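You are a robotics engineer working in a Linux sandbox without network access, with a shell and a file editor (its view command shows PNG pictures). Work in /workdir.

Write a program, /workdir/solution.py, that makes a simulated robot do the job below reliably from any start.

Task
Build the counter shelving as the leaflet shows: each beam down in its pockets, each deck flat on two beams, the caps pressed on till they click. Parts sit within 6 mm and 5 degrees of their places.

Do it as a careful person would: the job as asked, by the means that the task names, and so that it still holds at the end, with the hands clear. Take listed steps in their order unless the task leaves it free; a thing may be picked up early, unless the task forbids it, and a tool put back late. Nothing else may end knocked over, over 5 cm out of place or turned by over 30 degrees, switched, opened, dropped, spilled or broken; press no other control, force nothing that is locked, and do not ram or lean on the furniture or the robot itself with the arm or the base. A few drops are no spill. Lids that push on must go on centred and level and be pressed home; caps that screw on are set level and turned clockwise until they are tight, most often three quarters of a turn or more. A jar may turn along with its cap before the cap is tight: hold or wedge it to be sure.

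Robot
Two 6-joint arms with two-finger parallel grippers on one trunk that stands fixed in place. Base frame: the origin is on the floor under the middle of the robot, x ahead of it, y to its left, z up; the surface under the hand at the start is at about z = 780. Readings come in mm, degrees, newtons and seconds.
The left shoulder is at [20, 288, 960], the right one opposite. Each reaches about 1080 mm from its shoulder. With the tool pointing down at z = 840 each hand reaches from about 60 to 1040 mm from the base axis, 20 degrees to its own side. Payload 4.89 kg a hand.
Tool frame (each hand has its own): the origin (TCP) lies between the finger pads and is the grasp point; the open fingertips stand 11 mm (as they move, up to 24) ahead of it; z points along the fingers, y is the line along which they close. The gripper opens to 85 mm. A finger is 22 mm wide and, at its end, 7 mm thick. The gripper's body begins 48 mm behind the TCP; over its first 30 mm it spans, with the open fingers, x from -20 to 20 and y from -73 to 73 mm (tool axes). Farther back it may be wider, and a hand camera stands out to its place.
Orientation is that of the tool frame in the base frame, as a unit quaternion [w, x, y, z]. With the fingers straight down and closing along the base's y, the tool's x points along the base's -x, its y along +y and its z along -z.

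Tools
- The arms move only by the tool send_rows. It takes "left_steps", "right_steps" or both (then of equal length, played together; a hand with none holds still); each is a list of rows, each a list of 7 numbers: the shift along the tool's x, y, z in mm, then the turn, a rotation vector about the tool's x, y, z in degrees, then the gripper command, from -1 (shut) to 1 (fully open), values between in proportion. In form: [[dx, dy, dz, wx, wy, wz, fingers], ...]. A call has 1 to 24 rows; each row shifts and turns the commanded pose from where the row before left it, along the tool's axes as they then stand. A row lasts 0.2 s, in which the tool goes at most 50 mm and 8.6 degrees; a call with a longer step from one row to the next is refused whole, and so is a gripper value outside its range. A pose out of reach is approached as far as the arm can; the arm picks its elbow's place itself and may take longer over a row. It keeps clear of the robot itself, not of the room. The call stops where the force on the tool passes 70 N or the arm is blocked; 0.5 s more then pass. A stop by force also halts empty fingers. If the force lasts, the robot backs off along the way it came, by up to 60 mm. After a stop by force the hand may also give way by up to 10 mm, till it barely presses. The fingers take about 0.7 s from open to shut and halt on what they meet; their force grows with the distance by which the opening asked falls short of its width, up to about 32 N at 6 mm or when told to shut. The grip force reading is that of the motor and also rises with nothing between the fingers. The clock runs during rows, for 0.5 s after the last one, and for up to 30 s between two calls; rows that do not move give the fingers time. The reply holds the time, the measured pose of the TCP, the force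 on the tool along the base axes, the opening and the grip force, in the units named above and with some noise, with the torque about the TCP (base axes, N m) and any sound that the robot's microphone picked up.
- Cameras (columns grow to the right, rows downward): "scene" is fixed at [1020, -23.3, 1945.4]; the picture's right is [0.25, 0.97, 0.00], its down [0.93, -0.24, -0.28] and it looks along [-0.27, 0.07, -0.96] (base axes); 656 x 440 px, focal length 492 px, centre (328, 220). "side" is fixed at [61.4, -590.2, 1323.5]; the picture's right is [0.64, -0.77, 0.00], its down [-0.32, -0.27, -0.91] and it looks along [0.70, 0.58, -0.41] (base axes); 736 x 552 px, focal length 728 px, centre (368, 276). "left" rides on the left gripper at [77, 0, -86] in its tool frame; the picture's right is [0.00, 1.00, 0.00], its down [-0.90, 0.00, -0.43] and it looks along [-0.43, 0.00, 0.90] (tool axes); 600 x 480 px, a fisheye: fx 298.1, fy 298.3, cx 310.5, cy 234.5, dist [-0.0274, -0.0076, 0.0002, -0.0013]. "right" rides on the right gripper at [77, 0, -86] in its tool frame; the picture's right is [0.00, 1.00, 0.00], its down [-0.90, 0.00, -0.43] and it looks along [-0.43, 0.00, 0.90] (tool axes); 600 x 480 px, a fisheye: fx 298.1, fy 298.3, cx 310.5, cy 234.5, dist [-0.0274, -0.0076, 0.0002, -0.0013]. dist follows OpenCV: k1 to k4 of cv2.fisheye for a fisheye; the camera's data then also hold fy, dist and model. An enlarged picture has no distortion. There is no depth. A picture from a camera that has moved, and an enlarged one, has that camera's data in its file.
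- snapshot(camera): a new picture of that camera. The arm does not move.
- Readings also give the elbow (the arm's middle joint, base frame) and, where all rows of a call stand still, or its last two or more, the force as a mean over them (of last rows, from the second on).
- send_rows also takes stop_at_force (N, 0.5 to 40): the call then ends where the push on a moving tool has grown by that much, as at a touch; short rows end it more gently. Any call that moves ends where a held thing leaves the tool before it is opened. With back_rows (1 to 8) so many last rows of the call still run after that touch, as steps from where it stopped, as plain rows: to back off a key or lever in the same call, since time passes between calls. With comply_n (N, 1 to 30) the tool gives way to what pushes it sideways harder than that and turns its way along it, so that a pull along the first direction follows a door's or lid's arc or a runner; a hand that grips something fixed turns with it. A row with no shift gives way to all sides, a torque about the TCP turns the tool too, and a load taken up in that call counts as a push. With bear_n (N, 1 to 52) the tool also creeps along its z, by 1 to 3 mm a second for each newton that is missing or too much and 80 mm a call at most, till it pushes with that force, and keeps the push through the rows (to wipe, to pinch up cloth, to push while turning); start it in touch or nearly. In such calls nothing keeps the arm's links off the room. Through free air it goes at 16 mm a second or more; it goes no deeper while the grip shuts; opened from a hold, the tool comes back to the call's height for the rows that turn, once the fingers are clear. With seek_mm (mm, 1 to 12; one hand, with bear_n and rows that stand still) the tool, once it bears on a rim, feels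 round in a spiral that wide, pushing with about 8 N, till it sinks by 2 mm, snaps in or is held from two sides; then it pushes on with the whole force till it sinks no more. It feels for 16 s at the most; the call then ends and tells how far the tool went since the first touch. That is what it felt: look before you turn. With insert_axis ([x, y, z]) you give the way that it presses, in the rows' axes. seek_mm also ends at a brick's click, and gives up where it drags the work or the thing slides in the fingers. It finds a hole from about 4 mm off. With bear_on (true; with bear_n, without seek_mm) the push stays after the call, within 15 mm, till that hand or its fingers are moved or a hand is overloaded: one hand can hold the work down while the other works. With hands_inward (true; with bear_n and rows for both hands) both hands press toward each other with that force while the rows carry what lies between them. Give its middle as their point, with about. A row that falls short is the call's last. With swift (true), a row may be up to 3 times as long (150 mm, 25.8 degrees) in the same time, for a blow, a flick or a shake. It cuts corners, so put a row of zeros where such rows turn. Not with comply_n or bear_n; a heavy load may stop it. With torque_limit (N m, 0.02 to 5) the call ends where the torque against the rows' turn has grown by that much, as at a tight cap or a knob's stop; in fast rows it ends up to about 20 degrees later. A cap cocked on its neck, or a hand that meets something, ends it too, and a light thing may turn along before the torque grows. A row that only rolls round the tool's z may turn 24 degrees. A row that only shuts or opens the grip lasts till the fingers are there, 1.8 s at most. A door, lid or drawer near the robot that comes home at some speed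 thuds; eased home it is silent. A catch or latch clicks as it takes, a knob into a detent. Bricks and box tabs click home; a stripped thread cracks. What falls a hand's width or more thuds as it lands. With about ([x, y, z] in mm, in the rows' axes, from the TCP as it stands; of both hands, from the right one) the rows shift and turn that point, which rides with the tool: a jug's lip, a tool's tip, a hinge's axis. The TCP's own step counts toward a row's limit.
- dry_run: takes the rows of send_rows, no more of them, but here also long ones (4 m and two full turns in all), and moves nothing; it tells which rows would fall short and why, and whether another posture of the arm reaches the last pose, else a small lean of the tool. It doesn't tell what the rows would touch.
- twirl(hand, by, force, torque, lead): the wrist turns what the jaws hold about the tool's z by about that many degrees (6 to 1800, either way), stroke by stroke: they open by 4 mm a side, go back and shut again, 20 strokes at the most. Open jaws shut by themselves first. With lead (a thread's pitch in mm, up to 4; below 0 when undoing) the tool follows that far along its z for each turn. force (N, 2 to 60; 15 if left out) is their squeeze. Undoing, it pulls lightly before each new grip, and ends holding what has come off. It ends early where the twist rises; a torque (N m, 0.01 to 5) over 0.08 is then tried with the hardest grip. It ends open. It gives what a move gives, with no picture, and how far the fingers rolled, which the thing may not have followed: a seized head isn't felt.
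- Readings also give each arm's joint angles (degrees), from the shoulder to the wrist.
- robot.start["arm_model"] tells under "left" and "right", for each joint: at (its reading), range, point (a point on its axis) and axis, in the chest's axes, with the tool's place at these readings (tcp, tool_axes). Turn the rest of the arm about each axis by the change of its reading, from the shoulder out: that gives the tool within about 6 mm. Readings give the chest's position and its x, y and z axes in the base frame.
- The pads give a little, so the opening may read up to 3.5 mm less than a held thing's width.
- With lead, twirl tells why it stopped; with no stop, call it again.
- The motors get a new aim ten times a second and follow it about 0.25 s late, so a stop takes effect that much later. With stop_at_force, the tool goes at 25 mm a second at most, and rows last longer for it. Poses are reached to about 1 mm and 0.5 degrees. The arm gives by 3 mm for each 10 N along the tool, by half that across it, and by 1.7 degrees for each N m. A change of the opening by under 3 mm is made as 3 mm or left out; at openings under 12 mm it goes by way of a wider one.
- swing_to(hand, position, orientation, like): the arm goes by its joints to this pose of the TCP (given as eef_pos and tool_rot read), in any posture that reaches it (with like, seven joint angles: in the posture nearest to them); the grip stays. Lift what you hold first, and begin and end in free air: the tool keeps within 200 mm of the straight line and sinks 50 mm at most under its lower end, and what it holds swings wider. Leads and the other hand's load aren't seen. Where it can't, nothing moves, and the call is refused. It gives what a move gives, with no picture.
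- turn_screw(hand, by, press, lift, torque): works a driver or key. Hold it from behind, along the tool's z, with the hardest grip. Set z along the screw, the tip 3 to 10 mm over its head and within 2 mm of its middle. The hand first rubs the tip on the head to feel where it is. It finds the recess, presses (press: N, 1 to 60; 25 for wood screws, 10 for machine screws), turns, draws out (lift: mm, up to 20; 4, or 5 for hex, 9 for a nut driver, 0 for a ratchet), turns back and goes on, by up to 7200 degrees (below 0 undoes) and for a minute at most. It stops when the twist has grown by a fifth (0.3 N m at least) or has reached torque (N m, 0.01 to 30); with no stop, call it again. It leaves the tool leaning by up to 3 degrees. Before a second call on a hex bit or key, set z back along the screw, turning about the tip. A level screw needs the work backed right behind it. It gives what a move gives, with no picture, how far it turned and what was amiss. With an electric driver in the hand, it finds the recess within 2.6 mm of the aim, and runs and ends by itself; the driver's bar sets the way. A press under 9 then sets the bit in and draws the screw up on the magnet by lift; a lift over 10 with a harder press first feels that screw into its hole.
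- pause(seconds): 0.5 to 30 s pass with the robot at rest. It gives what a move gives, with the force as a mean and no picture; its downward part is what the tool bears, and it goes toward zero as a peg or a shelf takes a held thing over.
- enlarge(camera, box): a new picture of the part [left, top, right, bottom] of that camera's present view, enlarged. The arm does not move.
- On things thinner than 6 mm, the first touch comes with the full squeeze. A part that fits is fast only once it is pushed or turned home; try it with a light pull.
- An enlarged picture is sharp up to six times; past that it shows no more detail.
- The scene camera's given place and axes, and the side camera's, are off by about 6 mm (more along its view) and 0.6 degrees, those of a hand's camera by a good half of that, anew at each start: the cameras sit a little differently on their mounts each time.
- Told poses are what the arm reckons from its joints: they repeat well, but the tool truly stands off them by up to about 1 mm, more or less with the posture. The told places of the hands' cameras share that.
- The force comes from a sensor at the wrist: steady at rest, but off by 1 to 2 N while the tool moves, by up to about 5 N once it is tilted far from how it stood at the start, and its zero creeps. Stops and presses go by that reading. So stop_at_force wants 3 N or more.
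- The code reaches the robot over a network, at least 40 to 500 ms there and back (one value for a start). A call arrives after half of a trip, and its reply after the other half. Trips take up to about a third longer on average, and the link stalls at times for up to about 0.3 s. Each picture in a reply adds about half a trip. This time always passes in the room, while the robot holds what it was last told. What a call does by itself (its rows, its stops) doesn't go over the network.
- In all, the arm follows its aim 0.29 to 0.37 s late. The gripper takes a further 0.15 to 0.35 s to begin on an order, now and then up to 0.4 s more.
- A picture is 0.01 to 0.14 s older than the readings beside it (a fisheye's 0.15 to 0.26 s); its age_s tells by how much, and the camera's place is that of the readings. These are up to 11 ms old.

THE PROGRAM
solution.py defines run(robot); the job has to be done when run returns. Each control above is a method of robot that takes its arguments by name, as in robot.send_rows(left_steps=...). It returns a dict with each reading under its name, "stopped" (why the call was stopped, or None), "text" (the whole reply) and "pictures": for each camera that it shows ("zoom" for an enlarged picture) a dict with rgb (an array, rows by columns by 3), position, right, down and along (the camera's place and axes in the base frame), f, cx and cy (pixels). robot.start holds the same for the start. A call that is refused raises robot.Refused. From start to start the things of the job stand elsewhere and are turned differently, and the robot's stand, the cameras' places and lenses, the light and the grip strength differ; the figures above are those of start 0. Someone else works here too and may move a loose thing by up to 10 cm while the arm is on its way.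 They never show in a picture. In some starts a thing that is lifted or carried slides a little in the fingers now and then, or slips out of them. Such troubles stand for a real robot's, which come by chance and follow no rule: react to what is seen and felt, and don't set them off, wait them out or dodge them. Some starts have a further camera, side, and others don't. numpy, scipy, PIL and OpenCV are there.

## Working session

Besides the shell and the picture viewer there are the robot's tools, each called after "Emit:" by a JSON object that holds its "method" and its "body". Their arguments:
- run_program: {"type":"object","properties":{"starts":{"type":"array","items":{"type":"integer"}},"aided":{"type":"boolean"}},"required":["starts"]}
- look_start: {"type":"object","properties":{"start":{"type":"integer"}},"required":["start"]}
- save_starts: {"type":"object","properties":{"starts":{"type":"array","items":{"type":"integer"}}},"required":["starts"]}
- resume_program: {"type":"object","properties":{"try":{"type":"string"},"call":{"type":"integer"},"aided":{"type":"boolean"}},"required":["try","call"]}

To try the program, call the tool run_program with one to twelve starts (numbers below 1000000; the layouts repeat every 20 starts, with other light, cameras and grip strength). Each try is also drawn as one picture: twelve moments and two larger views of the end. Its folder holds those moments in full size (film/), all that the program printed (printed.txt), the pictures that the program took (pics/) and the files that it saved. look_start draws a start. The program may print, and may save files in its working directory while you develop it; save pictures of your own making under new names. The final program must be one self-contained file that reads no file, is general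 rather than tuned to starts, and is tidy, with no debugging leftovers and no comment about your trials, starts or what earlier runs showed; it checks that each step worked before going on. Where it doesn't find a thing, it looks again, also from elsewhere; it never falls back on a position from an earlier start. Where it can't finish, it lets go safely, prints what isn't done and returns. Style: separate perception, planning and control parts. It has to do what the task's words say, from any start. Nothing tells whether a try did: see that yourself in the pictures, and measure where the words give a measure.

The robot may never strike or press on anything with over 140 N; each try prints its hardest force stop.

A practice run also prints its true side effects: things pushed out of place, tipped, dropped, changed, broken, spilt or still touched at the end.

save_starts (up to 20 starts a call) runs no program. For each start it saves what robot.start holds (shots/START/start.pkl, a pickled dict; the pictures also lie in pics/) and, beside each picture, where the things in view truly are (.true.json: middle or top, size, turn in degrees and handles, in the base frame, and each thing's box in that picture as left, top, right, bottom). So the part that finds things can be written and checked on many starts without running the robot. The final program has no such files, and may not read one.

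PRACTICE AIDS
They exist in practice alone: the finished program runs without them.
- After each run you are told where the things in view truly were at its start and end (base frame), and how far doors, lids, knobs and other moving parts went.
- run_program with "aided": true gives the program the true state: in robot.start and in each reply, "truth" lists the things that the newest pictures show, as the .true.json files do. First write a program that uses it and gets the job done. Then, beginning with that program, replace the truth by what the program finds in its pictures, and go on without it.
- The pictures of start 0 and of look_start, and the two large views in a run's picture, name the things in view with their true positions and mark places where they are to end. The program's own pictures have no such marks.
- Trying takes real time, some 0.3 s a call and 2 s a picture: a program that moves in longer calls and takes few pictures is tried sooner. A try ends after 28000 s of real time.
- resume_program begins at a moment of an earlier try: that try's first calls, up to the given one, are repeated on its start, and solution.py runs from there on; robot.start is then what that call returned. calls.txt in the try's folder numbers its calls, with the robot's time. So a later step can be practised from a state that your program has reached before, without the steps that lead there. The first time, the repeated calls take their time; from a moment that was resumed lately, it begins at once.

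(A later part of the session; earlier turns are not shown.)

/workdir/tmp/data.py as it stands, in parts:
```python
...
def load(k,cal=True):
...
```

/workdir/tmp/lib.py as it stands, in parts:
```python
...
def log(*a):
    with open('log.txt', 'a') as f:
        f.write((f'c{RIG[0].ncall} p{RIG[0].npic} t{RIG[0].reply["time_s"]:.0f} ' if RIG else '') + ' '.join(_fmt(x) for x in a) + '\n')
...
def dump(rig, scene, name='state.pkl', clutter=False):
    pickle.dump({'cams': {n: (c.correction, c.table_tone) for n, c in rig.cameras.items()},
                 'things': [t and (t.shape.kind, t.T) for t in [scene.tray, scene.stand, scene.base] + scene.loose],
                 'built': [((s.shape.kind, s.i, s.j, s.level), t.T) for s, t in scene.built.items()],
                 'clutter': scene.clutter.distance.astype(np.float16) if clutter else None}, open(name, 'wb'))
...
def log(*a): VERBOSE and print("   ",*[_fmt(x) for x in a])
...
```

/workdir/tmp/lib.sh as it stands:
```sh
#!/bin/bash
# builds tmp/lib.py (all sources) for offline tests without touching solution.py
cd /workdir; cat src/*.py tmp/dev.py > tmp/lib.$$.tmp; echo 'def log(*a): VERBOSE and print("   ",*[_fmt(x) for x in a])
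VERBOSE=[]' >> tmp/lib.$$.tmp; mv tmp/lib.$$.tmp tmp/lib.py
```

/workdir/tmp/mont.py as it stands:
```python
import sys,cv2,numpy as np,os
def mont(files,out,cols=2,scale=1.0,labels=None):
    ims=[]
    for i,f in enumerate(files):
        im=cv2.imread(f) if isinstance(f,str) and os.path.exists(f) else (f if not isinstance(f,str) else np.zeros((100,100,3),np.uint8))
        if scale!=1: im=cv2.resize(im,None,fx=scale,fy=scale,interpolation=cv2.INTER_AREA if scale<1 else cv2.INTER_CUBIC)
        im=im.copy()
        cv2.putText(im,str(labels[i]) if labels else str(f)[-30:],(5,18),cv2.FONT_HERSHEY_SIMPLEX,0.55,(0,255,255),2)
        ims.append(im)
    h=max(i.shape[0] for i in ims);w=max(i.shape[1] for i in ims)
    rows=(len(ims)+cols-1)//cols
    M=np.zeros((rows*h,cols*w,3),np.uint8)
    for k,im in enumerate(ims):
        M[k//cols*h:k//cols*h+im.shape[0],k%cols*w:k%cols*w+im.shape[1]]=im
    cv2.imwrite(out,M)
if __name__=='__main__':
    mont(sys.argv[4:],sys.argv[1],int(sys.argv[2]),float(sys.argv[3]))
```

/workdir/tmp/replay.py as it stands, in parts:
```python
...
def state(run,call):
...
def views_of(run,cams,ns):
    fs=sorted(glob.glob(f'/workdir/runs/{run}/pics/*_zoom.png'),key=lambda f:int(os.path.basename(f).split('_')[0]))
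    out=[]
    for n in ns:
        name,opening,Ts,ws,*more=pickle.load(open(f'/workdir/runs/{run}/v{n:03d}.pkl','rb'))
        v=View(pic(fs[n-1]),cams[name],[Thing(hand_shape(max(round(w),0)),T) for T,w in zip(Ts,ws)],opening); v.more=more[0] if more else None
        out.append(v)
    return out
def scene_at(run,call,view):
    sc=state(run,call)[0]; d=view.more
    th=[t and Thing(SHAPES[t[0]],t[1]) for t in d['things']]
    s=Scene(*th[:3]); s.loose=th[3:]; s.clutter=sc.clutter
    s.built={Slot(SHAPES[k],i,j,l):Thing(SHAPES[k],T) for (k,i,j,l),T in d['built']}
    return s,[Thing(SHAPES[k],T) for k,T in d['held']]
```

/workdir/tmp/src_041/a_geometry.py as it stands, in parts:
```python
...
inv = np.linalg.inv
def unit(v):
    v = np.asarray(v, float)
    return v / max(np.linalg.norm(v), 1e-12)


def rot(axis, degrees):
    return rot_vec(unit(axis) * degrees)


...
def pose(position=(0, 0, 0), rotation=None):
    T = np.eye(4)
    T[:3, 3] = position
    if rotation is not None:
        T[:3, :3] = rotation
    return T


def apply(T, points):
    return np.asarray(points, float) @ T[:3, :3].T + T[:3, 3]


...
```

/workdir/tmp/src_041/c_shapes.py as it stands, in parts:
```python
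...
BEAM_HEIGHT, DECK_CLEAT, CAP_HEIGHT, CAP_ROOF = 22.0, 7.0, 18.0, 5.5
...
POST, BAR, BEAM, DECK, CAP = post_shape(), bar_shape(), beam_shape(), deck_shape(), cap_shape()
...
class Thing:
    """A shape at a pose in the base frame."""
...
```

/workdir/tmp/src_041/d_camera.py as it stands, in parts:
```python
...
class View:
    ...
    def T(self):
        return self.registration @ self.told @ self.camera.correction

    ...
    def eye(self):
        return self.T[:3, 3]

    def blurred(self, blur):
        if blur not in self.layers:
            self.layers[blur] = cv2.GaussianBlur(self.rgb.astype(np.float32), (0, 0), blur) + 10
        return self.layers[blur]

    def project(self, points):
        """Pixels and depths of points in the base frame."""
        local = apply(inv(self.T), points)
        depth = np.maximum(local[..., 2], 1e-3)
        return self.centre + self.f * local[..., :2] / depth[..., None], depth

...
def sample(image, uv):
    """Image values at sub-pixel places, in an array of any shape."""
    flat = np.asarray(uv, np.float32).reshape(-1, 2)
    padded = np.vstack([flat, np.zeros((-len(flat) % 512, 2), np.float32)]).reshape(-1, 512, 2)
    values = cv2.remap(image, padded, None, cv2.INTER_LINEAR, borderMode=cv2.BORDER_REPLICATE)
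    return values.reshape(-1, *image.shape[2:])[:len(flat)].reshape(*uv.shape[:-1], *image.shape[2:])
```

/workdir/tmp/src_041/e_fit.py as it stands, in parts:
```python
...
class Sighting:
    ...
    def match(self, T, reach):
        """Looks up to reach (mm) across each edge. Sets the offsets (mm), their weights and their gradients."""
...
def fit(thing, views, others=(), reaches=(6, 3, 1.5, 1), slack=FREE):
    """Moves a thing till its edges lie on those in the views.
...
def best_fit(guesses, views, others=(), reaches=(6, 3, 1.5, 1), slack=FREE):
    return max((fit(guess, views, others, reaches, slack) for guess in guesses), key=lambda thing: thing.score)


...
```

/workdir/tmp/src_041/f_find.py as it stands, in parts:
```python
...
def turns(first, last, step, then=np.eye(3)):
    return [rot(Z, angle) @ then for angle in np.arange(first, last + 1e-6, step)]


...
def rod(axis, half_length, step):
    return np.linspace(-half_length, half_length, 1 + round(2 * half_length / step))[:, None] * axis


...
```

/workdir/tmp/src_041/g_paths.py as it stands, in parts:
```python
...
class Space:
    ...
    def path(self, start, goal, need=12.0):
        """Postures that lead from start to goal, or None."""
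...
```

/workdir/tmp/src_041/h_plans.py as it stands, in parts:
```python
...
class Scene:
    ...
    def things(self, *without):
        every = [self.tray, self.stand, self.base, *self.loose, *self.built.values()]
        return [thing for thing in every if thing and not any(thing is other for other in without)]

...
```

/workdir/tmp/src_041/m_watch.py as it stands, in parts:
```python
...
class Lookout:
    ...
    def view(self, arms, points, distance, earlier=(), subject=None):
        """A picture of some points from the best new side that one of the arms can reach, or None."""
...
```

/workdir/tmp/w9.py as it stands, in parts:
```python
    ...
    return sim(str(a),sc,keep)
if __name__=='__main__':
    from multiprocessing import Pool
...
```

```bash
cd /workdir; cat src/c_shapes.py | sed -n 1,260p
```

```text
# ---------------------------------------------------------------- shapes (mm)

CORNER_SIGNS = np.array(list(itertools.product((-1, 1), repeat=3)), float)
FACE_CORNERS = [(0, 1, 3, 2), (4, 6, 7, 5), (0, 4, 5, 1), (2, 3, 7, 6), (0, 2, 6, 4), (1, 5, 7, 3)]

# What sets a surface off from its surroundings, as weights on log red, green and blue.
ANY = np.zeros(3)
LIGHT = np.ones(3) / 3
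DARK = -LIGHT
TEAL = np.array([-1.0, 0.5, 0.5])
ORANGE = np.array([1.0, -0.5, -0.5]) * 0.6


def block(x, y, z):
    return np.array(list(itertools.product(sorted(x), sorted(y), sorted(z))), float)


def box(half_x, half_y, z):
    return block((-half_x, half_x), (-half_y, half_y), z)


def padded(points, margin):
    return (np.reshape(points, (-1, 1, 3)) + margin * CORNER_SIGNS).reshape(-1, 3)


def tapered(half_low, half_high, z):
    corners = box(1, 1, z)
    corners[0::2, :2] *= half_low
    corners[1::2, :2] *= half_high
    return corners


def planes_of(corners):
    """Outward planes (normal, offset) of a six-sided piece."""
    faces = corners[FACE_CORNERS]
    normals = np.cross(faces[:, 2] - faces[:, 0], faces[:, 3] - faces[:, 1])
    normals /= np.linalg.norm(normals, axis=1, keepdims=True)
    middles = faces.mean(1)
    normals *= np.sign(((middles - corners.mean(0)) * normals).sum(1))[:, None]
    return np.column_stack([normals, (normals * middles).sum(1)])


def fill(corners, radius):
    """Spheres (x, y, z, r) that stand in for a box."""
    low, high = corners.min(0), corners.max(0)
    radius = min(radius, (high - low).min() / 2)
    rows = [np.linspace(a + radius, b - radius, 1 + math.ceil((b - a - 2 * radius) / max(1.2 * radius, 4.5) - 0.01))
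            for a, b in zip(low, high)]
    return np.array([[*p, radius] for p in itertools.product(*rows)])


class Shape:
    """A rigid thing: solid pieces, and points on the edges that show in pictures.

    An edge point has a place, a tangent, the normals of its two faces, the way out of the
    surface and the surface's contrast. Outline points show only where one face is turned away."""

    def __init__(self, kind, solids, spacing=6.0, symmetries=None):
        self.kind, self.solids, self.spacing = kind, np.array(solids), spacing
        self.planes = np.array([planes_of(c) for c in solids])
        self.symmetries = [pose(rotation=R) for R in symmetries or (np.eye(3), rot(Z, 180))]
        self.edges = np.zeros((0, 20))
        self.spheres, self.coloured = np.zeros((0, 4)), slice(None)

    def line(self, a, b, face, other, out, contrast, outline, detail=0.0):
        a, b = np.asarray(a, float), np.asarray(b, float)
        count = max(1, round(np.linalg.norm(b - a) / self.spacing))
        rows = [[*(a + (b - a) * (i + 0.5) / count), *unit(b - a), *face, *other, *unit(out), *contrast, outline, detail]
                for i in range(count)]
        self.edges = np.vstack([self.edges, rows])

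    def outline(self, corners, contrast, shortest=3.5, without=(), creases=False):
        normals = planes_of(corners)[:, :3]
        for i, j in itertools.combinations(range(6), 2):
            ends = corners[sorted(set(FACE_CORNERS[i]) & set(FACE_CORNERS[j]))]
            if len(ends) == 2 and np.linalg.norm(ends[1] - ends[0]) >= shortest and not {i, j} & set(without):
                self.line(*ends, normals[i], normals[j], normals[i] + normals[j], contrast, True)
                if creases:
                    self.line(*ends, normals[i], normals[j], normals[i] + normals[j], ANY, False)

    def patch(self, points, normal, contrast, detail=0.0, closed=True, hole=False):
        """The border of a flat patch; detail is its least size, for views too coarse to show it."""
        points = np.asarray(points, float)
        for a, b in list(zip(points, np.roll(points, -1, 0)))[:None if closed else -1]:
            out = np.cross(b - a, normal)
            out *= math.copysign(1, out @ (a - points.mean(0))) * (-1 if hole else 1)
            self.line(a, b, normal, normal, out, contrast, False, detail)


POST_LENGTH, POCKET_FLOOR, POCKET_HEIGHT, LEVEL_PITCH = 250.0, 62.0, 18.0, 75.0
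SOCKET_X, SOCKET_Y, SOCKET_DEPTH, PLATE_THICKNESS, MAT_THICKNESS = 40.0, 110.0, 34.0, 8.0, 8.0
BEAM_HEIGHT, DECK_CLEAT, CAP_HEIGHT, CAP_ROOF = 22.0, 7.0, 18.0, 5.5


def post_shape():
    """Origin in the middle, z toward the top end, x toward the pockets."""
    pockets = [block((10 * s, 22 * s), (-6, 6), (-67 + LEVEL_PITCH * k, -45 + LEVEL_PITCH * k))
               for k in range(3) for s in (-1, 1)]
    shape = Shape("post", [box(10, 7, (-125, 125))] + pockets, 7.0)
    shape.outline(box(10, 7, (-122.5, 122.5)), DARK, without=(4, 5))
    shape.outline(tapered((9, 6), (10, 7), (-125, -122.5)), DARK)
    shape.outline(tapered((10, 7), (9, 6), (122.5, 125)), DARK)
    for pocket in pockets:
        shape.outline(pocket, ANY)
    for side, k in itertools.product((-1, 1), range(10)):
        z, y = -73.0 + 19 * k, 7.0 * side
        head = [(3.5 * math.sin(a), y, z - 3.5 * math.cos(a)) for a in np.radians([45, 135, 225, 315])]
        shape.patch(np.array(head) * [1.29, 1, 1.29] - [0, 0, 0.29 * z], side * Y, LIGHT, 5.0, closed=False)
        shape.line((-1.5, y, z - 7.6), (1.5, y, z - 7.6), side * Y, side * Y, -Z, LIGHT, False, 3.0)
    shape.spheres = np.vstack([fill(shape.solids[0], 7)] + [fill(p, 6) for p in pockets])
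    shape.coloured = np.abs(shape.spheres[:, 0]) < 10
    return shape


def glossy_post_shape(post):
    """A post's edges as they show from low over the bench, where its top mirrors the light."""
    shape = Shape("post", post.solids, 3.5)
    for piece in (box(9.8, 6.8, (-124.8, 124.8)), *post.solids[1:]):
        shape.outline(piece, ANY, creases=True)
    return shape


def bar_shape():
    """A post's long edges alone."""
    shape = Shape("post", [box(10, 7, (-125, 125))], 12.0)
    shape.outline(box(10, 7, (-108, 108)), DARK, without=(4, 5))
    return shape


def beam_shape():
    """Origin in the middle, x along the beam, z up. The end tabs taper to an edge that is flush with the underside."""
    tabs = [block((85.5 * s, 98.5 * s), (-1.5, 1.5), (-11, 8)) for s in (-1, 1)]
    shape = Shape("beam", [box(85.5, 4, (-11, 11))] + tabs, 5.0)
    shape.outline(box(85.4, 3.85, (-10.85, 10.85)), TEAL, without=(0, 1), creases=True)
    for s, tab in zip((-1, 1), tabs):
        shape.outline(block((86 * s, 98.4 * s), (-1.4, 1.4), (-10.7, 8)), TEAL, 2.0, without=((1 - s) // 2,))
        for side in (-Y, Y):
            shape.patch([(x * s, 1.5 * side[1], -8.4) for x in (86, 98)], side, ANY, 2.5, closed=False)
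    shape.spheres = np.vstack([fill(shape.solids[0], 4)] + [fill(t, 1.5) for t in tabs])
    return shape


def deck_shape():
    """Origin in the middle of the plate's underside, x along the deck, z up."""
    plate, handle, cleats = box(84, 44, (0, 4)), box(2.5, 38, (4, 30)), box(70, 35, (-DECK_CLEAT, 0))
    shape = Shape("deck", [plate, handle, cleats], 7.0)
    shape.patch(plate[[1, 3, 7, 5]], Z, ANY)
    for s in (-1, 1):
        shape.line((2.4 * s, -32, 30), (2.4 * s, 32, 30), Z, Z, s * X, LIGHT, False)
        shape.line((2.5 * s, -38, 4), (2.5 * s, 38, 4), s * X, s * X, -Z, ANY, False)
    shape.spheres = np.vstack([fill(box(84, 44, (-2, 6)), 4), fill(handle, 2.5)])
    shape.coloured = shape.spheres[:, 2] > 26
    return shape


def cap_shape():
    """Origin in the middle, x along the long side, z toward the closed top."""
    shape = Shape("cap", [box(13, 10, (-9, 9))], 3.5)
    shape.outline(box(12.9, 9.9, (-9, 8.8)), ORANGE)
    shape.spheres = fill(shape.solids[0], 5)
    return shape


def base_shape():
    """Origin in the middle of the plate's top, y along the shelving."""
    plate = box(67.3, 139.2, (-PLATE_THICKNESS, 0))
    sockets = [box(10.9, 13.9, (0, SOCKET_DEPTH)) + (SOCKET_X * i, SOCKET_Y * j, 0) for i in (-1, 1) for j in (-1, 1)]
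    shape = Shape("base", [plate] + sockets, 5.0)
    for socket in sockets:
        middle = socket[1::2].mean(0)
        shape.patch(socket[[1, 3, 7, 5]], Z, LIGHT)
        shape.patch(box(9.3, 12.3, (0, 0))[[1, 3, 7, 5]] + middle, Z, LIGHT, 2.0, hole=True)
        shape.outline(socket, DARK, without=(5,))
    shape.spacing = 15.0
    shape.patch(plate[[1, 3, 7, 5]], Z, ANY)
    return shape


def tray_shape():
    """The U-shaped mat with its beam rails and post holders. Origin on its top, under the base."""
    front, bay, back, inner, outer = -62.0, 85.0, 278.0, 217.7, 440.0
    mats = [block((front, back), (s * inner, s * outer), (-MAT_THICKNESS, 0)) for s in (-1, 1)]
    mats.append(block((front, bay), (-inner, inner), (-MAT_THICKNESS, 0)))
    rails = [box(2, 60, (0, 8)) + (-42.5 + 33.06 * k + s * 7.3, -329.5, 0) for k in range(6) for s in (-1, 1)]
    holders = [box(13.5, 16.3, (0, 30)) + (x, y, 0) for x in (175, 242.5) for y in (-274.3, -374.2)]
    shape = Shape("tray", mats + rails + holders, 23.0, [np.eye(3)])
    rim = [(front, -outer), (back, -outer), (back, -inner), (bay, -inner), (bay, inner), (back, inner), (back, outer), (front, outer)]
    for a, b in zip(rim, rim[1:] + rim[:1]):
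        out = unit(np.cross((*np.subtract(b, a), 0), Z))
        for z, face in ((0, Z), (-MAT_THICKNESS, -Z)):
            shape.line((*a, z), (*b, z), face, out, out, 0.8 * TEAL + 0.3 * DARK, True)
    shape.spacing = 7.0
    for holder in holders:
        shape.outline(holder, ORANGE)
    return shape


STAND_HALF_WIDTH, STAND_PANEL, STAND_FOLD = 210.0, 299.0, rot(Y, -60.4)


def stand_shape():
    """The leaflet's stand. Origin in the middle of its fold, x along its foot plate."""
    panel = block((0, STAND_PANEL), (-STAND_HALF_WIDTH, STAND_HALF_WIDTH), (-3, 0)) @ STAND_FOLD.T + 2.5 * Z
    plate = block((0, 192), (-STAND_HALF_WIDTH, STAND_HALF_WIDTH), (-1, 3))
    gusset = np.array([(x, y, z) for pair in (((0, 0), (120, 208)), ((183, 0), (123, 208))) for y in (-1.5, 1.5) for x, z in pair])
    shape = Shape("stand", [panel, plate, gusset + 126 * Y, gusset - 126 * Y], 14.0, [np.eye(3)])
    shape.outline(panel, LIGHT)
    shape.outline(plate, LIGHT)
    return shape


POST, BAR, BEAM, DECK, CAP = post_shape(), bar_shape(), beam_shape(), deck_shape(), cap_shape()
BASE, TRAY, STAND, GLOSSY_POST = base_shape(), tray_shape(), stand_shape(), glossy_post_shape(POST)
LENGTHS = {POST: Z, BEAM: X}
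MATS, FITTINGS = Shape("mats", TRAY.solids[:3]), Shape("fittings", TRAY.solids[3:])

MAX_OPENING = 85.0
CAMERA_MOUNT = pose((77, 0, -86), np.column_stack([Y, (-0.9027, 0, -0.4303), (-0.4303, 0, 0.9027)]))


def fingertip(opening):
    """How far the fingertips stand ahead of the TCP."""
    return 24.5 - 57.0 + math.sqrt(57.0 ** 2 - (opening / 2 - 5.2) ** 2) + 0.5 * opening / MAX_OPENING


def hand_blocks(opening):
    """The gripper's pieces, each with the radius of the spheres that fill it."""
    half, tip = opening / 2, fingertip(opening)
    elbow, elbow_z = 61 + 12 * math.sin(opening / MAX_OPENING * math.pi / 2), -61 - 0.3 * opening
    pieces = [(box(20, 42, (-100, -47)), 14), (block((-55, -30), (-17, 17), (-119, -81)), 12),
              (block((64, 97), (-15, 15), (-115, -82)), 14), (block((37, 68), (-6, 6), (-124, -102)), 6)]
    for s in (-1, 1):
        middle = (half + 29 + elbow) / 2
        pieces += [(block((-11, 11), (s * half, s * (half + 6.6)), (tip - 37.5, tip)), 3.3),
                   (block((-7.5, 7.5), (s * (half + 5), s * (half + 12.5)), (tip - 40, tip - 6)), 3.8),
                   (block((-19, 19), (s * (half + 1), s * (half + 30)), (tip - 54, tip - 38)), 8),
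                   (block((-15, 15), (s * (middle - 18), s * (middle + 4)), (elbow_z + 6, tip - 50)), 9),
                   (block((-15, 15), (s * 40, s * elbow), (elbow_z - 12, elbow_z + 12)), 10)]
    return pieces


@functools.lru_cache(None)
def hand_spheres(opening):
    body = [[0, 0, z, 39.0] for z in np.linspace(-125, -262, 8)] + [[0, 0, -108, 30.0]]
    return np.vstack([fill(c, r) for c, r in hand_blocks(opening)] + [body])


@functools.lru_cache(None)
def hand_shape(opening):
    """The gripper as something that hides things in pictures."""
    links = [block((-20, 20), (s * 6, s * (opening / 2 + 10)), (-50, fingertip(opening) - 38)) for s in (-1, 1)]
    return Shape("hand", [c for c, _ in hand_blocks(opening)] + links + [box(39, 39, (-300, -100))])


def finger_shape():
    """The edges of the wide open pads that the hand's own camera sees."""
    shape = Shape("fingers", [box(1, 1, (-60, -58))], 1.5)
    half, tip, back = 42.6, 11.1, -26.35
```

```bash
cd /workdir; python3 tmp/pp.py 041_start135 tmp/m.png 4 0.6 305-316; sed -n 260,355p src/c_shapes.py | head -5; cat tmp/plan0.py | head -40
```

```text
    half, tip, back = 42.6, 11.1, -26.35
    for s in (-1, 1):
        rubber, inner, outer = s * half, s * (half + 1.31), s * (half + 6.43)
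        for a, b, face, out, contrast in (
                ((11, inner, back + 2), (11, inner, back + 29), X, -s * Y, LIGHT),
from data import *
from t13 import SH
START=pickle.load(open('/workdir/shots/0/start.pkl','rb'))
class A:
    def __init__(s,side):
        s.side=side; s.kinematics=Kinematics(side,START); s.shoulder=s.kinematics.base*s.kinematics.flip
    def parked(s):
        T=pose((400,-450*s.kinematics.flip[1],1150),np.diag([-1.,1,-1])); q=next(q for q in s.kinematics.inverse(T) if q[4]>14)
        return np.vstack([*link_spheres(s.kinematics.chain(q)[1]),moved(T,hand_spheres(85))[::4]])
ARMS=[A('right'),A('left')]
ARMS[0].parked_other,ARMS[1].parked_other=ARMS[1].parked(),ARMS[0].parked()
def scene_of(k):
    f=f'cal/c{k}.pkl'
    W=[Thing(SH[a],T,s) for a,T,s in pickle.load(open(f'cal/w{k}.pkl','rb'))]
    W=[t for t in W if t.at[0]>560]
    if not os.path.exists(f):
        views,truth,cams=load(k); learn_table_tone(views); pickle.dump((Clutter(views,W,W[1]),truth),open(f,'wb'))
    sc=Scene(W[1],W[0],W[2]); sc.loose=W[3:]; sc.clutter,truth=pickle.load(open(f,'rb'))
    for x in truth:
        if 'ving post' in x['name'] and min(np.linalg.norm(t.at-x['centre']) for t in sc.loose)>20:
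            sc.loose.append(Thing(POST,pose(x['centre'],rot(Z,x['yaw']+90)@LYING_POST)))
    sc.clutter.taken=sc.clutter.distance<0; sc.clutter.leave_out(sc.things())
    return sc
def say(t):
    R=t.T[:3,:3]; return f'{t.at.round().astype(int)} az{math.degrees(math.atan2(R[1,2],R[0,2])):.0f} el{math.degrees(math.asin(R[2,2])):.0f} roll{math.degrees(math.asin(min(1,abs(R[2,0])))):.0f}'
def job(k):
    sc=scene_of(k); msg=f'== {k} stand pitch {turn_of(sc.stand.T[:3,:3])[1]:.0f} y{sc.stand.at[1]:.0f}\n'; slots=leaflet()[0]
    while slots:
        opts=[]; t0=time.time()
        for p in [t for t in sc.loose if t.shape is POST]:
            pl=Planner(sc,p); d=pl.direct(pl.picks(ARMS,grasps_of(POST)),slots)
            if d: opts.append(d)
        if not opts: break
        pick,pc=min(opts,key=lambda d:d[0].cost+d[1].cost); g=pick.grasp
        msg+=f'  {say(pick.part)} {pick.arm.side} w{g.width} z{g.spot[2]:.0f} tilt{math.degrees(math.asin(-g.T[2,2])):.0f} -> {pc.slot} cost {pick.cost:.0f}+{pc.cost:.0f} lifts{len(pick.lifts)} {time.time()-t0:.0f}s\n'
        sc.loose.remove(pick.part); slots.remove(pc.slot); sc.built[pc.slot]=Thing(POST,pc.poses[-1])
    for p in [t for t in sc.loose if t.shape is POST]:
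        t0=time.time(); pl=Planner(sc,p); a=pl.picks(ARMS,grasps_of(POST)); b=pl.picks(ARMS,skew_grasps_of(POST))
        msg+=f'  LEFT {say(p)} picks {len(a)} ok {sum(pl.complete(x) for x in a[:8])} skew {len(b)} ok {sum(pl.complete(x) for x in b[:8])} {time.time()-t0:.0f}s\n'
    return msg
```

View /workdir/tmp/m.png

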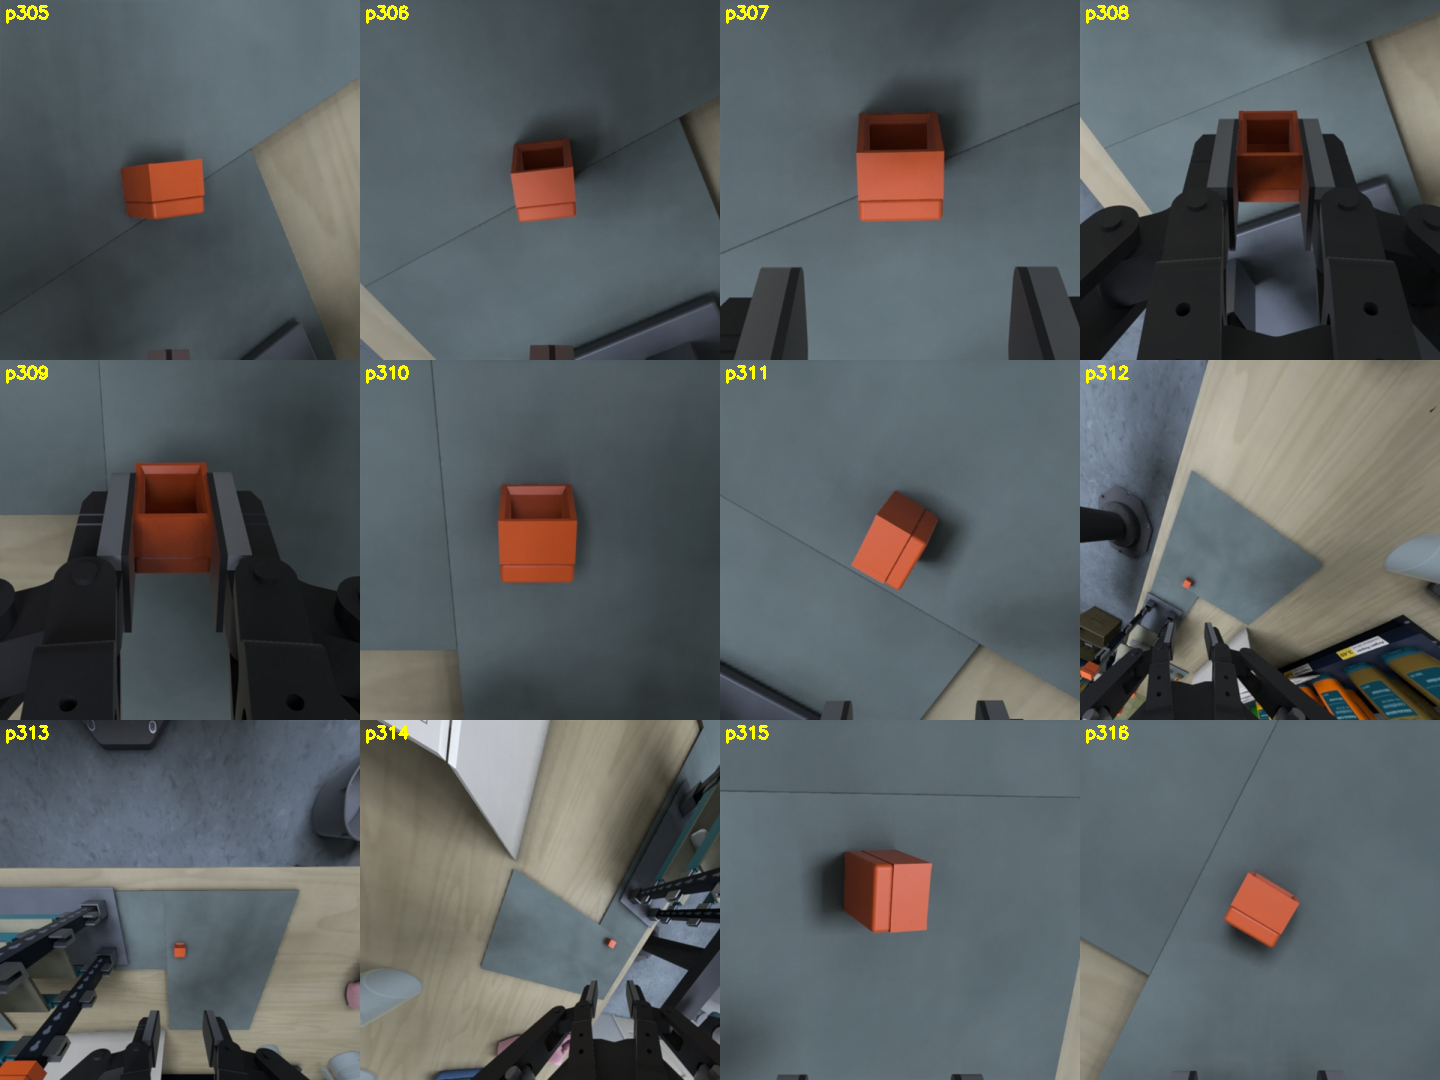

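```bash
cd /workdir; ls runs | tail -40 | tr '\n' ' '; echo; for r in runs/0{28,29,30,41}_*; do echo $r $(grep -c 'inspect cap' $r/log.txt) $(ls $r/v*.pkl 2>/dev/null | wc -l) $(ls $r/pics | wc -l); done; head -12 tmp/data.py; df -h /workdir | tail -1
```

```text
025_start18 026_start0 026_start13 027_start0 028_start101 028_start104 028_start111 028_start113 028_start114 028_start118 029_start102 029_start103 029_start108 029_start110 029_start117 029_start121 029_start133 030_start105 030_start106 030_start107 030_start109 030_start119 030_start137 031_start107 031_start119 032_start105 033_start105 034_start105 035_start105 036_start105 037_start105 038_start105 039_start105 040_start105 041_start120 041_start127 041_start132 041_start135 041_start136 041_start139 
runs/028_start101 0 110 228
runs/028_start104 4 275 558
runs/028_start111 4 288 584
runs/028_start113 0 100 208
runs/028_start114 0 268 544
runs/028_start118 4 283 574
runs/029_start102 5 332 672
runs/029_start103 0 131 270
runs/029_start108 4 293 594
runs/029_start110 4 287 582
runs/029_start117 0 115 238
runs/029_start121 0 174 356
runs/029_start133 4 265 538
runs/030_start105 0 222 452
runs/030_start106 4 291 590
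runs/030_start107 0 304 616
runs/030_start109 4 312 632
runs/030_start119 0 131 270
runs/030_start137 4 323 654
runs/041_start120 4 280 568
runs/041_start127 4 367 742
runs/041_start132 4 320 648
runs/041_start135 41 591 1190
runs/041_start136 4 293 594
runs/041_start139 0 141 290
import os,sys,glob,json,pickle,time
os.system('/workdir/tmp/lib.sh'); sys.path.insert(0,'/workdir/tmp')
from lib import *
from mont import mont
np.set_printoptions(precision=2,suppress=True,linewidth=170)
def folder(k): return sorted(glob.glob(f'/workdir/runs/0[01][09]_start{k}/survey.pkl'))[-1][:-11]
def pic(f):
    p=json.load(open(f.replace('.png','.json'))); p['rgb']=cv2.imread(f)[:,:,::-1].copy(); return p
KS=list(range(20))
def load(k,cal=True):
    d=folder(k)
    cams={n:Camera(pic(f'{d}/pics/000_{n}.png')) for n in('right','left')}
/dev/vda        252G  7.4G   74G  10% /
```

```bash
cd /workdir/tmp; cat > c1.py <<'E'
# cap inspections dataset
from replay import *
import re
def cases():
    out=[]
    for d in sorted(glob.glob('/workdir/runs/0[234]*_start*')):
        run=os.path.basename(d)
        if run[:3] not in ('028','029','030','041'): continue
        for l in open(d+'/log.txt'):
            m=re.match(r'c(\d+) p(\d+) t\d+ inspect cap \[([^\]]*)\]',l)
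            if m: out.append((run,int(m[1]),int(m[2]),np.array(m[3].split(),float)))
    return out
def load_case(run,c,p,at):
    sc,cams=state(run,c); vs=views_of(run,cams,[p-1,p])
    if vs[-1].more: sc=scene_at(run,c,vs[-1])[0]
    part=min((t for t in sc.loose if t.shape is CAP),key=lambda t:np.linalg.norm(t.at-at),default=None)
    if part is None or np.linalg.norm(part.at-at)>15: part=Thing(CAP,pose(at))
    return sc,vs,part
if __name__=='__main__':
    cs=cases(); ims=[]
    cs=[c for c in cs if c[0]!='041_start135' or c[1]<900]
    for k,(run,c,p,at) in enumerate(cs):
        sc,vs,part=load_case(run,c,p,at)
        row=[]
        for v in vs:
            uv=v.project(at[None])[0][0]; r=30*v.f/np.linalg.norm(v.eye-at)
            M=np.array([[40/r,0,40-uv[0]*40/r],[0,40/r,40-uv[1]*40/r]])
            row.append(cv2.warpAffine(v.rgb,M,(80,80),flags=cv2.INTER_AREA))
        im=np.hstack(row).copy(); cv2.putText(im,str(k),(2,12),0,0.45,(255,255,0),1); ims.append(im)
    while len(ims)%9: ims.append(ims[0]*0)
    cv2.imwrite('m.png',np.vstack([np.hstack(ims[i:i+9]) for i in range(0,len(ims),9)])[:,:,::-1]); print(len(cs))
E
export OMP_NUM_THREADS=1; time python3 c1.py
```

```text
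65
real	0m21.763s
user	0m19.829s
sys	0m1.010s
```

View /workdir/tmp/m.png

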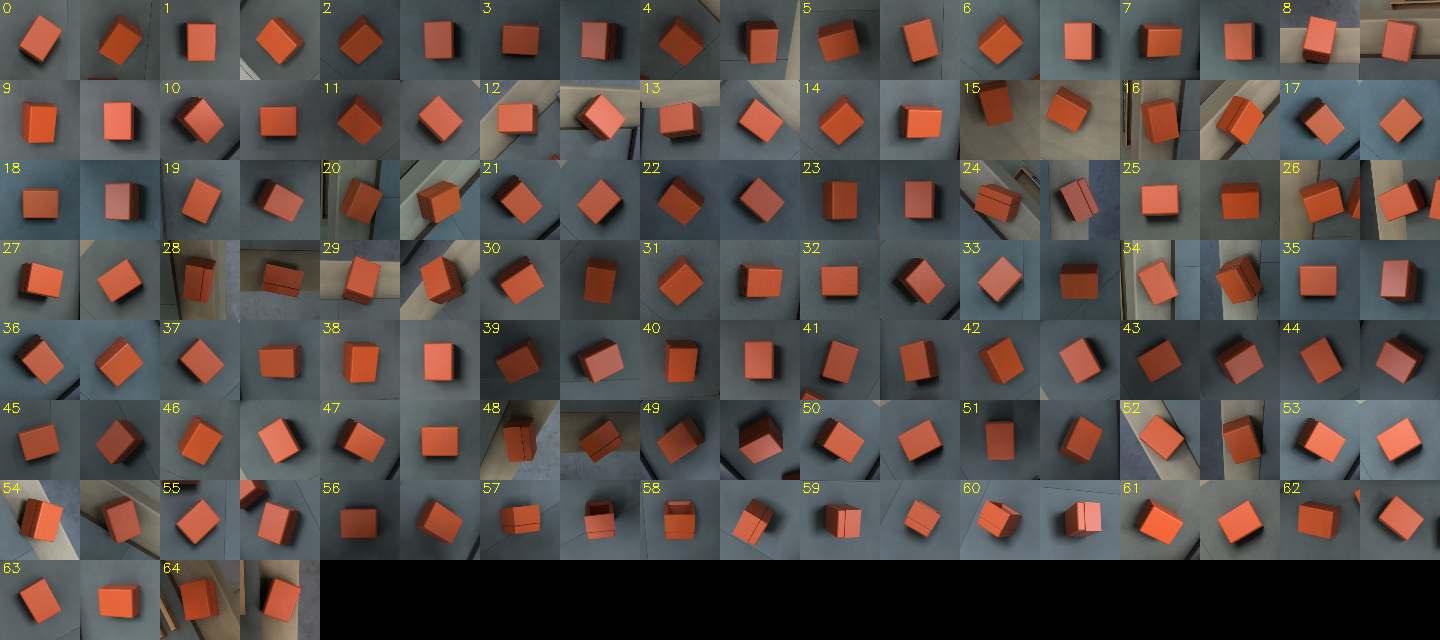

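```bash
cd /workdir/tmp; cat > c2.py <<'E'
from c1 import *
def cap_marks2(cap, view):
    def light(along, middle):
        return math.log(sample(view.blurred(0.7), view.project(apply(cap.T, rod(along, 7, 1.75) + middle))[0]).mean())
    sight, marks = unit(apply(inv(cap.T), view.eye)), []
    for out, along, half in ((X, Y, 13), (Y, X, 10)):
        face = math.copysign(half, sight @ out) * out
        seam = max(min(light(along, face + (z - 1.7) * Z), light(along, face + (z + 1.7) * Z)) - light(along, face + z * Z)
                   for z in CAP_HEIGHT / 2 - CAP_ROOF + np.linspace(-1.5, 1.5, 9))
        marks.append((abs(sight @ out), seam))
    opening = min(light(X, (0, s * 8.5, -9)) for s in (-1, 1)) - min(light(X, (0, y, -9)) for y in (-4, 0, 4))
    marks.append((max(-sight[2],0), opening))
    return marks
WAYS=[R1@R2 for R1 in (np.eye(3),rot(X,90),rot(X,180),rot(X,270),rot(Y,90),rot(Y,270)) for R2 in (np.eye(3),rot(Z,90))]
cs=[c for c in cases() if c[0]!='041_start135' or c[1]<900]
res=[]
for k,(run,c,p,at) in enumerate(cs):
    sc,vs,part=load_case(run,c,p,at); others=sc.things(part)
    lyings = [R for lying in (np.eye(3), rot(X, 90), rot(Y, 90)) for R in turns(0, 150, 30, lying)]
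    cap = best_fit([Thing(CAP, pose(part.at, R)) for R in lyings], vs, others, (7, 4, 2, 1))
    tries=[fit(Thing(CAP,cap.T@pose(rotation=R)),vs,others,(5,3,1.5,1)) for R in WAYS]
    res.append([(t.T,t.score,t.support,[cap_marks2(t,v) for v in vs]) for t in tries])
pickle.dump(res,open('c2.pkl','wb'))
E
export OMP_NUM_THREADS=1; time python3 c2.py; cat > c3.py <<'E'
import pickle,numpy as np
np.set_printoptions(precision=2,suppress=True,linewidth=170)
res=pickle.load(open('c2.pkl','rb'))
def marks(m):
    tot=0
    for (a,s1),(b,s2),(c,o) in m:
        tot+=(a>.3)*a*np.clip(s1-.025,-.025,.06)+(b>.3)*b*np.clip(s2-.025,-.025,.06)+(c>.35)*c*np.clip(.3*(o-.2),-.04,.06)
    return tot
for k,r in enumerate(res):
    rows=sorted(((s+4*marks(m),s,marks(m),T[2,2],T[2,0],T[2,3]) for T,s,su,m in r),reverse=True)
    print(k,' | '.join(f'{a:.2f} s{s:.2f} m{m:.3f} up{u:.1f} x{abs(x):.1f} z{z:.0f}' for a,s,m,u,x,z in rows[:3]))
E
python3 c3.py
```

```text
0 0.93 s0.86 m0.019 up1.0 x0.0 z797 | 0.53 s0.86 m-0.083 up-1.0 x0.0 z797 | 0.41 s0.59 m-0.046 up0.0 x0.0 z796
1 0.71 s0.74 m-0.009 up1.0 x0.0 z798 | 0.43 s0.74 m-0.078 up-1.0 x0.0 z797 | 0.42 s0.61 m-0.046 up0.0 x0.1 z799
2 0.81 s0.84 m-0.008 up1.0 x0.0 z796 | 0.55 s0.72 m-0.042 up0.0 x0.0 z798 | 0.54 s0.70 m-0.041 up0.0 x1.0 z792
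3 0.88 s0.78 m0.025 up1.0 x0.0 z797 | 0.48 s0.66 m-0.044 up-0.1 x0.0 z798 | 0.48 s0.66 m-0.045 up0.1 x0.0 z798
4 0.87 s0.78 m0.024 up1.0 x0.0 z798 | 0.49 s0.67 m-0.046 up0.0 x0.1 z799 | 0.43 s0.67 m-0.058 up-0.0 x0.1 z799
5 0.82 s0.73 m0.021 up1.0 x0.0 z798 | 0.54 s0.72 m-0.044 up-0.0 x0.0 z799 | 0.49 s0.72 m-0.058 up0.0 x0.0 z799
6 0.79 s0.82 m-0.008 up1.0 x0.0 z796 | 0.52 s0.71 m-0.047 up0.0 x0.0 z798 | 0.49 s0.82 m-0.082 up-1.0 x0.0 z796
7 0.90 s0.82 m0.021 up1.0 x0.0 z797 | 0.48 s0.82 m-0.084 up-1.0 x0.0 z797 | 0.38 s0.60 m-0.055 up-0.0 x0.1 z798
8 0.88 s0.77 m0.027 up0.9 x0.3 z793 | 0.42 s0.77 m-0.087 up-0.9 x0.3 z793 | 0.38 s0.60 m-0.054 up-0.0 x0.3 z792
9 0.81 s0.83 m-0.003 up1.0 x0.0 z796 | 0.56 s0.75 m-0.047 up0.1 x0.0 z798 | 0.50 s0.75 m-0.063 up-0.1 x0.0 z798
10 0.88 s0.80 m0.021 up1.0 x0.0 z797 | 0.46 s0.80 m-0.085 up-1.0 x0.0 z796 | 0.32 s0.36 m-0.010 up1.0 x0.1 z804
11 0.86 s0.83 m0.009 up1.0 x0.0 z796 | 0.51 s0.70 m-0.047 up0.0 x0.0 z798 | 0.50 s0.72 m-0.054 up-0.0 x1.0 z792
12 0.69 s0.69 m0.000 up1.0 x0.2 z795 | 0.41 s0.59 m-0.045 up0.3 x0.2 z794 | 0.41 s0.57 m-0.040 up-0.3 x0.4 z795
13 0.81 s0.81 m0.000 up1.0 x0.0 z797 | 0.48 s0.81 m-0.082 up-1.0 x0.0 z797 | 0.40 s0.58 m-0.043 up0.1 x0.1 z796
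14 0.87 s0.81 m0.014 up1.0 x0.0 z797 | 0.46 s0.81 m-0.089 up-1.0 x0.0 z797 | 0.45 s0.65 m-0.049 up0.1 x0.0 z796
15 0.95 s0.79 m0.041 up1.0 x0.0 z790 | 0.43 s0.79 m-0.091 up-1.0 x0.0 z790 | 0.34 s0.53 m-0.047 up0.1 x1.0 z787
16 0.93 s0.70 m0.056 up1.0 x0.0 z789 | 0.47 s0.61 m-0.037 up0.1 x0.0 z790 | 0.37 s0.39 m-0.004 up0.1 x1.0 z793
17 0.75 s0.78 m-0.008 up1.0 x0.1 z797 | 0.44 s0.78 m-0.085 up-1.0 x0.1 z796 | 0.43 s0.47 m-0.010 up1.0 x0.0 z805
18 0.67 s0.57 m0.024 up1.0 x0.0 z797 | 0.44 s0.31 m0.033 up-0.1 x1.0 z775 | 0.41 s0.58 m-0.044 up0.1 x0.0 z798
19 0.92 s0.82 m0.025 up1.0 x0.0 z798 | 0.47 s0.82 m-0.086 up-1.0 x0.0 z798 | 0.33 s0.50 m-0.043 up0.1 x1.0 z804
20 0.78 s0.72 m0.017 up1.0 x0.0 z789 | 0.49 s0.69 m-0.049 up0.0 x0.0 z788 | 0.42 s0.45 m-0.006 up0.9 x0.4 z780
21 0.86 s0.76 m0.026 up1.0 x0.0 z796 | 0.57 s0.75 m-0.045 up0.0 x1.0 z792 | 0.42 s0.65 m-0.056 up0.0 x0.0 z795
22 0.76 s0.81 m-0.011 up1.0 x0.0 z797 | 0.61 s0.78 m-0.045 up-0.0 x0.0 z798 | 0.56 s0.78 m-0.057 up0.0 x0.0 z798
23 0.85 s0.88 m-0.008 up1.0 x0.0 z796 | 0.65 s0.84 m-0.047 up-0.0 x0.0 z797 | 0.58 s0.84 m-0.063 up0.0 x0.0 z797
24 1.32 s0.78 m0.135 up0.0 x0.0 z791 | 1.04 s0.49 m0.139 up0.0 x1.0 z790 | 0.56 s0.78 m-0.055 up-0.0 x0.0 z791
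25 0.86 s0.79 m0.016 up1.0 x0.0 z797 | 0.64 s0.83 m-0.047 up-0.0 x0.0 z798 | 0.61 s0.83 m-0.055 up0.0 x0.0 z798
26 0.96 s0.85 m0.027 up1.0 x0.0 z797 | 0.53 s0.74 m-0.054 up0.1 x0.0 z797 | 0.48 s0.85 m-0.093 up-1.0 x0.0 z797
27 0.92 s0.84 m0.022 up1.0 x0.1 z797 | 0.49 s0.84 m-0.086 up-1.0 x0.1 z797 | 0.45 s0.66 m-0.053 up0.1 x0.1 z796
28 1.26 s0.71 m0.138 up-0.0 x0.0 z791 | 1.10 s0.57 m0.134 up-0.0 x1.0 z790 | 0.51 s0.55 m-0.010 up1.0 x0.0 z792
29 1.08 s0.79 m0.073 up0.9 x0.4 z793 | 0.40 s0.79 m-0.095 up-0.9 x0.4 z793 | 0.40 s0.63 m-0.056 up-0.0 x0.3 z794
30 1.00 s0.85 m0.037 up1.0 x0.0 z797 | 0.49 s0.85 m-0.090 up-1.0 x0.0 z796 | 0.48 s0.68 m-0.050 up0.0 x1.0 z793
31 0.85 s0.79 m0.015 up1.0 x0.0 z797 | 0.57 s0.70 m-0.032 up0.1 x0.0 z796 | 0.50 s0.70 m-0.051 up-0.1 x0.0 z796
32 0.85 s0.75 m0.025 up1.0 x0.1 z797 | 0.44 s0.75 m-0.078 up-1.0 x0.1 z797 | 0.44 s0.59 m-0.040 up0.1 x0.1 z796
33 0.85 s0.84 m0.001 up1.0 x0.0 z797 | 0.60 s0.78 m-0.045 up-0.0 x0.0 z799 | 0.55 s0.78 m-0.056 up0.0 x0.0 z799
34 0.62 s0.66 m-0.009 up1.0 x0.1 z790 | 0.43 s0.59 m-0.041 up0.2 x0.0 z791 | 0.36 s0.55 m-0.048 up0.2 x1.0 z788
35 0.88 s0.79 m0.023 up1.0 x0.0 z797 | 0.46 s0.79 m-0.085 up-1.0 x0.0 z796 | 0.39 s0.58 m-0.047 up0.1 x0.0 z798
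36 0.72 s0.77 m-0.013 up1.0 x0.1 z797 | 0.40 s0.77 m-0.093 up-1.0 x0.1 z797 | 0.39 s0.60 m-0.053 up0.0 x0.0 z798
37 0.89 s0.81 m0.020 up1.0 x0.0 z797 | 0.48 s0.81 m-0.084 up-1.0 x0.0 z797 | 0.40 s0.60 m-0.051 up-0.0 x0.0 z796
38 0.87 s0.84 m0.007 up1.0 x0.0 z796 | 0.53 s0.72 m-0.047 up0.0 x0.0 z798 | 0.51 s0.85 m-0.085 up-1.0 x0.0 z796
39 0.85 s0.77 m0.019 up1.0 x0.0 z797 | 0.45 s0.62 m-0.040 up0.1 x0.0 z796 | 0.43 s0.77 m-0.086 up-1.0 x0.0 z797
40 0.92 s0.84 m0.022 up1.0 x0.0 z797 | 0.49 s0.83 m-0.085 up-1.0 x0.0 z797 | 0.37 s0.59 m-0.054 up-0.0 x0.1 z798
41 0.91 s0.84 m0.016 up1.0 x0.0 z797 | 0.63 s0.81 m-0.046 up0.0 x0.0 z799 | 0.56 s0.81 m-0.063 up-0.0 x0.0 z799
42 0.83 s0.84 m-0.003 up1.0 x0.0 z796 | 0.56 s0.75 m-0.047 up0.0 x0.0 z798 | 0.52 s0.84 m-0.081 up-1.0 x0.0 z796
43 0.93 s0.83 m0.024 up1.0 x0.0 z797 | 0.49 s0.83 m-0.085 up-1.0 x0.0 z796 | 0.46 s0.63 m-0.042 up0.0 x0.0 z799
44 0.85 s0.76 m0.022 up1.0 x0.0 z797 | 0.45 s0.65 m-0.048 up-0.1 x0.0 z798 | 0.45 s0.64 m-0.048 up0.1 x0.0 z798
45 0.89 s0.81 m0.020 up1.0 x0.0 z797 | 0.49 s0.81 m-0.079 up-1.0 x0.0 z797 | 0.35 s0.57 m-0.054 up0.1 x0.0 z799
46 0.69 s0.71 m-0.003 up1.0 x0.0 z796 | 0.54 s0.73 m-0.047 up0.0 x0.0 z797 | 0.48 s0.73 m-0.062 up-0.0 x0.0 z797
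47 0.89 s0.77 m0.029 up1.0 x0.1 z796 | 0.44 s0.77 m-0.083 up-1.0 x0.1 z796 | 0.43 s0.65 m-0.056 up0.0 x0.1 z795
48 1.27 s0.73 m0.136 up0.0 x0.0 z789 | 0.91 s0.48 m0.108 up0.0 x1.0 z788 | 0.52 s0.73 m-0.052 up-0.0 x0.0 z789
49 1.12 s0.80 m0.079 up1.0 x0.0 z797 | 0.48 s0.70 m-0.053 up0.0 x1.0 z794 | 0.41 s0.61 m-0.051 up0.0 x0.0 z798
50 0.94 s0.84 m0.025 up1.0 x0.0 z796 | 0.50 s0.84 m-0.086 up-1.0 x0.0 z796 | 0.38 s0.55 m-0.043 up0.1 x1.0 z803
51 0.79 s0.82 m-0.009 up1.0 x0.0 z796 | 0.49 s0.82 m-0.083 up-1.0 x0.0 z796 | 0.31 s0.52 m-0.053 up0.0 x0.2 z798
52 0.79 s0.69 m0.025 up1.0 x0.0 z788 | 0.41 s0.64 m-0.057 up-0.0 x0.0 z790 | 0.41 s0.64 m-0.058 up0.0 x0.0 z790
53 0.90 s0.81 m0.024 up1.0 x0.0 z797 | 0.46 s0.81 m-0.086 up-1.0 x0.0 z796 | 0.39 s0.59 m-0.049 up-0.1 x0.2 z798
54 0.49 s0.51 m-0.006 up1.0 x0.0 z793 | 0.38 s0.56 m-0.045 up-0.1 x0.0 z791 | 0.37 s0.56 m-0.048 up0.1 x0.0 z791
55 0.71 s0.61 m0.024 up1.0 x0.0 z797 | 0.42 s0.60 m-0.047 up-0.0 x0.0 z798 | 0.38 s0.22 m0.040 up0.2 x1.0 z806
56 0.78 s0.81 m-0.008 up1.0 x0.1 z796 | 0.47 s0.81 m-0.084 up-1.0 x0.1 z795 | 0.37 s0.59 m-0.055 up-0.1 x1.0 z797
57 1.42 s0.79 m0.157 up0.0 x1.0 z801 | 0.77 s0.39 m0.094 up-0.1 x0.1 z803 | 0.57 s0.79 m-0.056 up-0.0 x1.0 z801
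58 1.26 s0.79 m0.116 up0.0 x1.0 z801 | 0.57 s0.79 m-0.056 up-0.0 x1.0 z801 | 0.54 s0.40 m0.034 up-0.1 x0.3 z803
59 1.15 s0.69 m0.114 up0.0 x1.0 z801 | 0.74 s0.29 m0.112 up-0.0 x0.3 z802 | 0.44 s0.69 m-0.063 up-0.0 x1.0 z801
60 1.14 s0.62 m0.130 up-0.0 x1.0 z802 | 0.80 s0.43 m0.092 up-0.0 x0.3 z802 | 0.36 s0.41 m-0.011 up1.0 x0.3 z803
61 0.91 s0.81 m0.024 up1.0 x0.0 z797 | 0.48 s0.81 m-0.082 up-1.0 x0.0 z797 | 0.37 s0.55 m-0.045 up-0.0 x0.2 z798
62 0.81 s0.81 m0.000 up1.0 x0.1 z797 | 0.51 s0.81 m-0.076 up-1.0 x0.1 z797 | 0.47 s0.34 m0.031 up0.0 x0.1 z786
63 0.88 s0.77 m0.028 up1.0 x0.1 z797 | 0.51 s0.69 m-0.045 up0.0 x1.0 z793 | 0.46 s0.77 m-0.078 up-1.0 x0.1 z797
64 0.93 s0.85 m0.020 up1.0 x0.0 z788 | 0.60 s0.78 m-0.045 up0.0 x0.0 z789 | 0.54 s0.78 m-0.060 up-0.0 x0.0 z789
real	0m34.885s
user	0m34.233s
sys	0m0.633s
```

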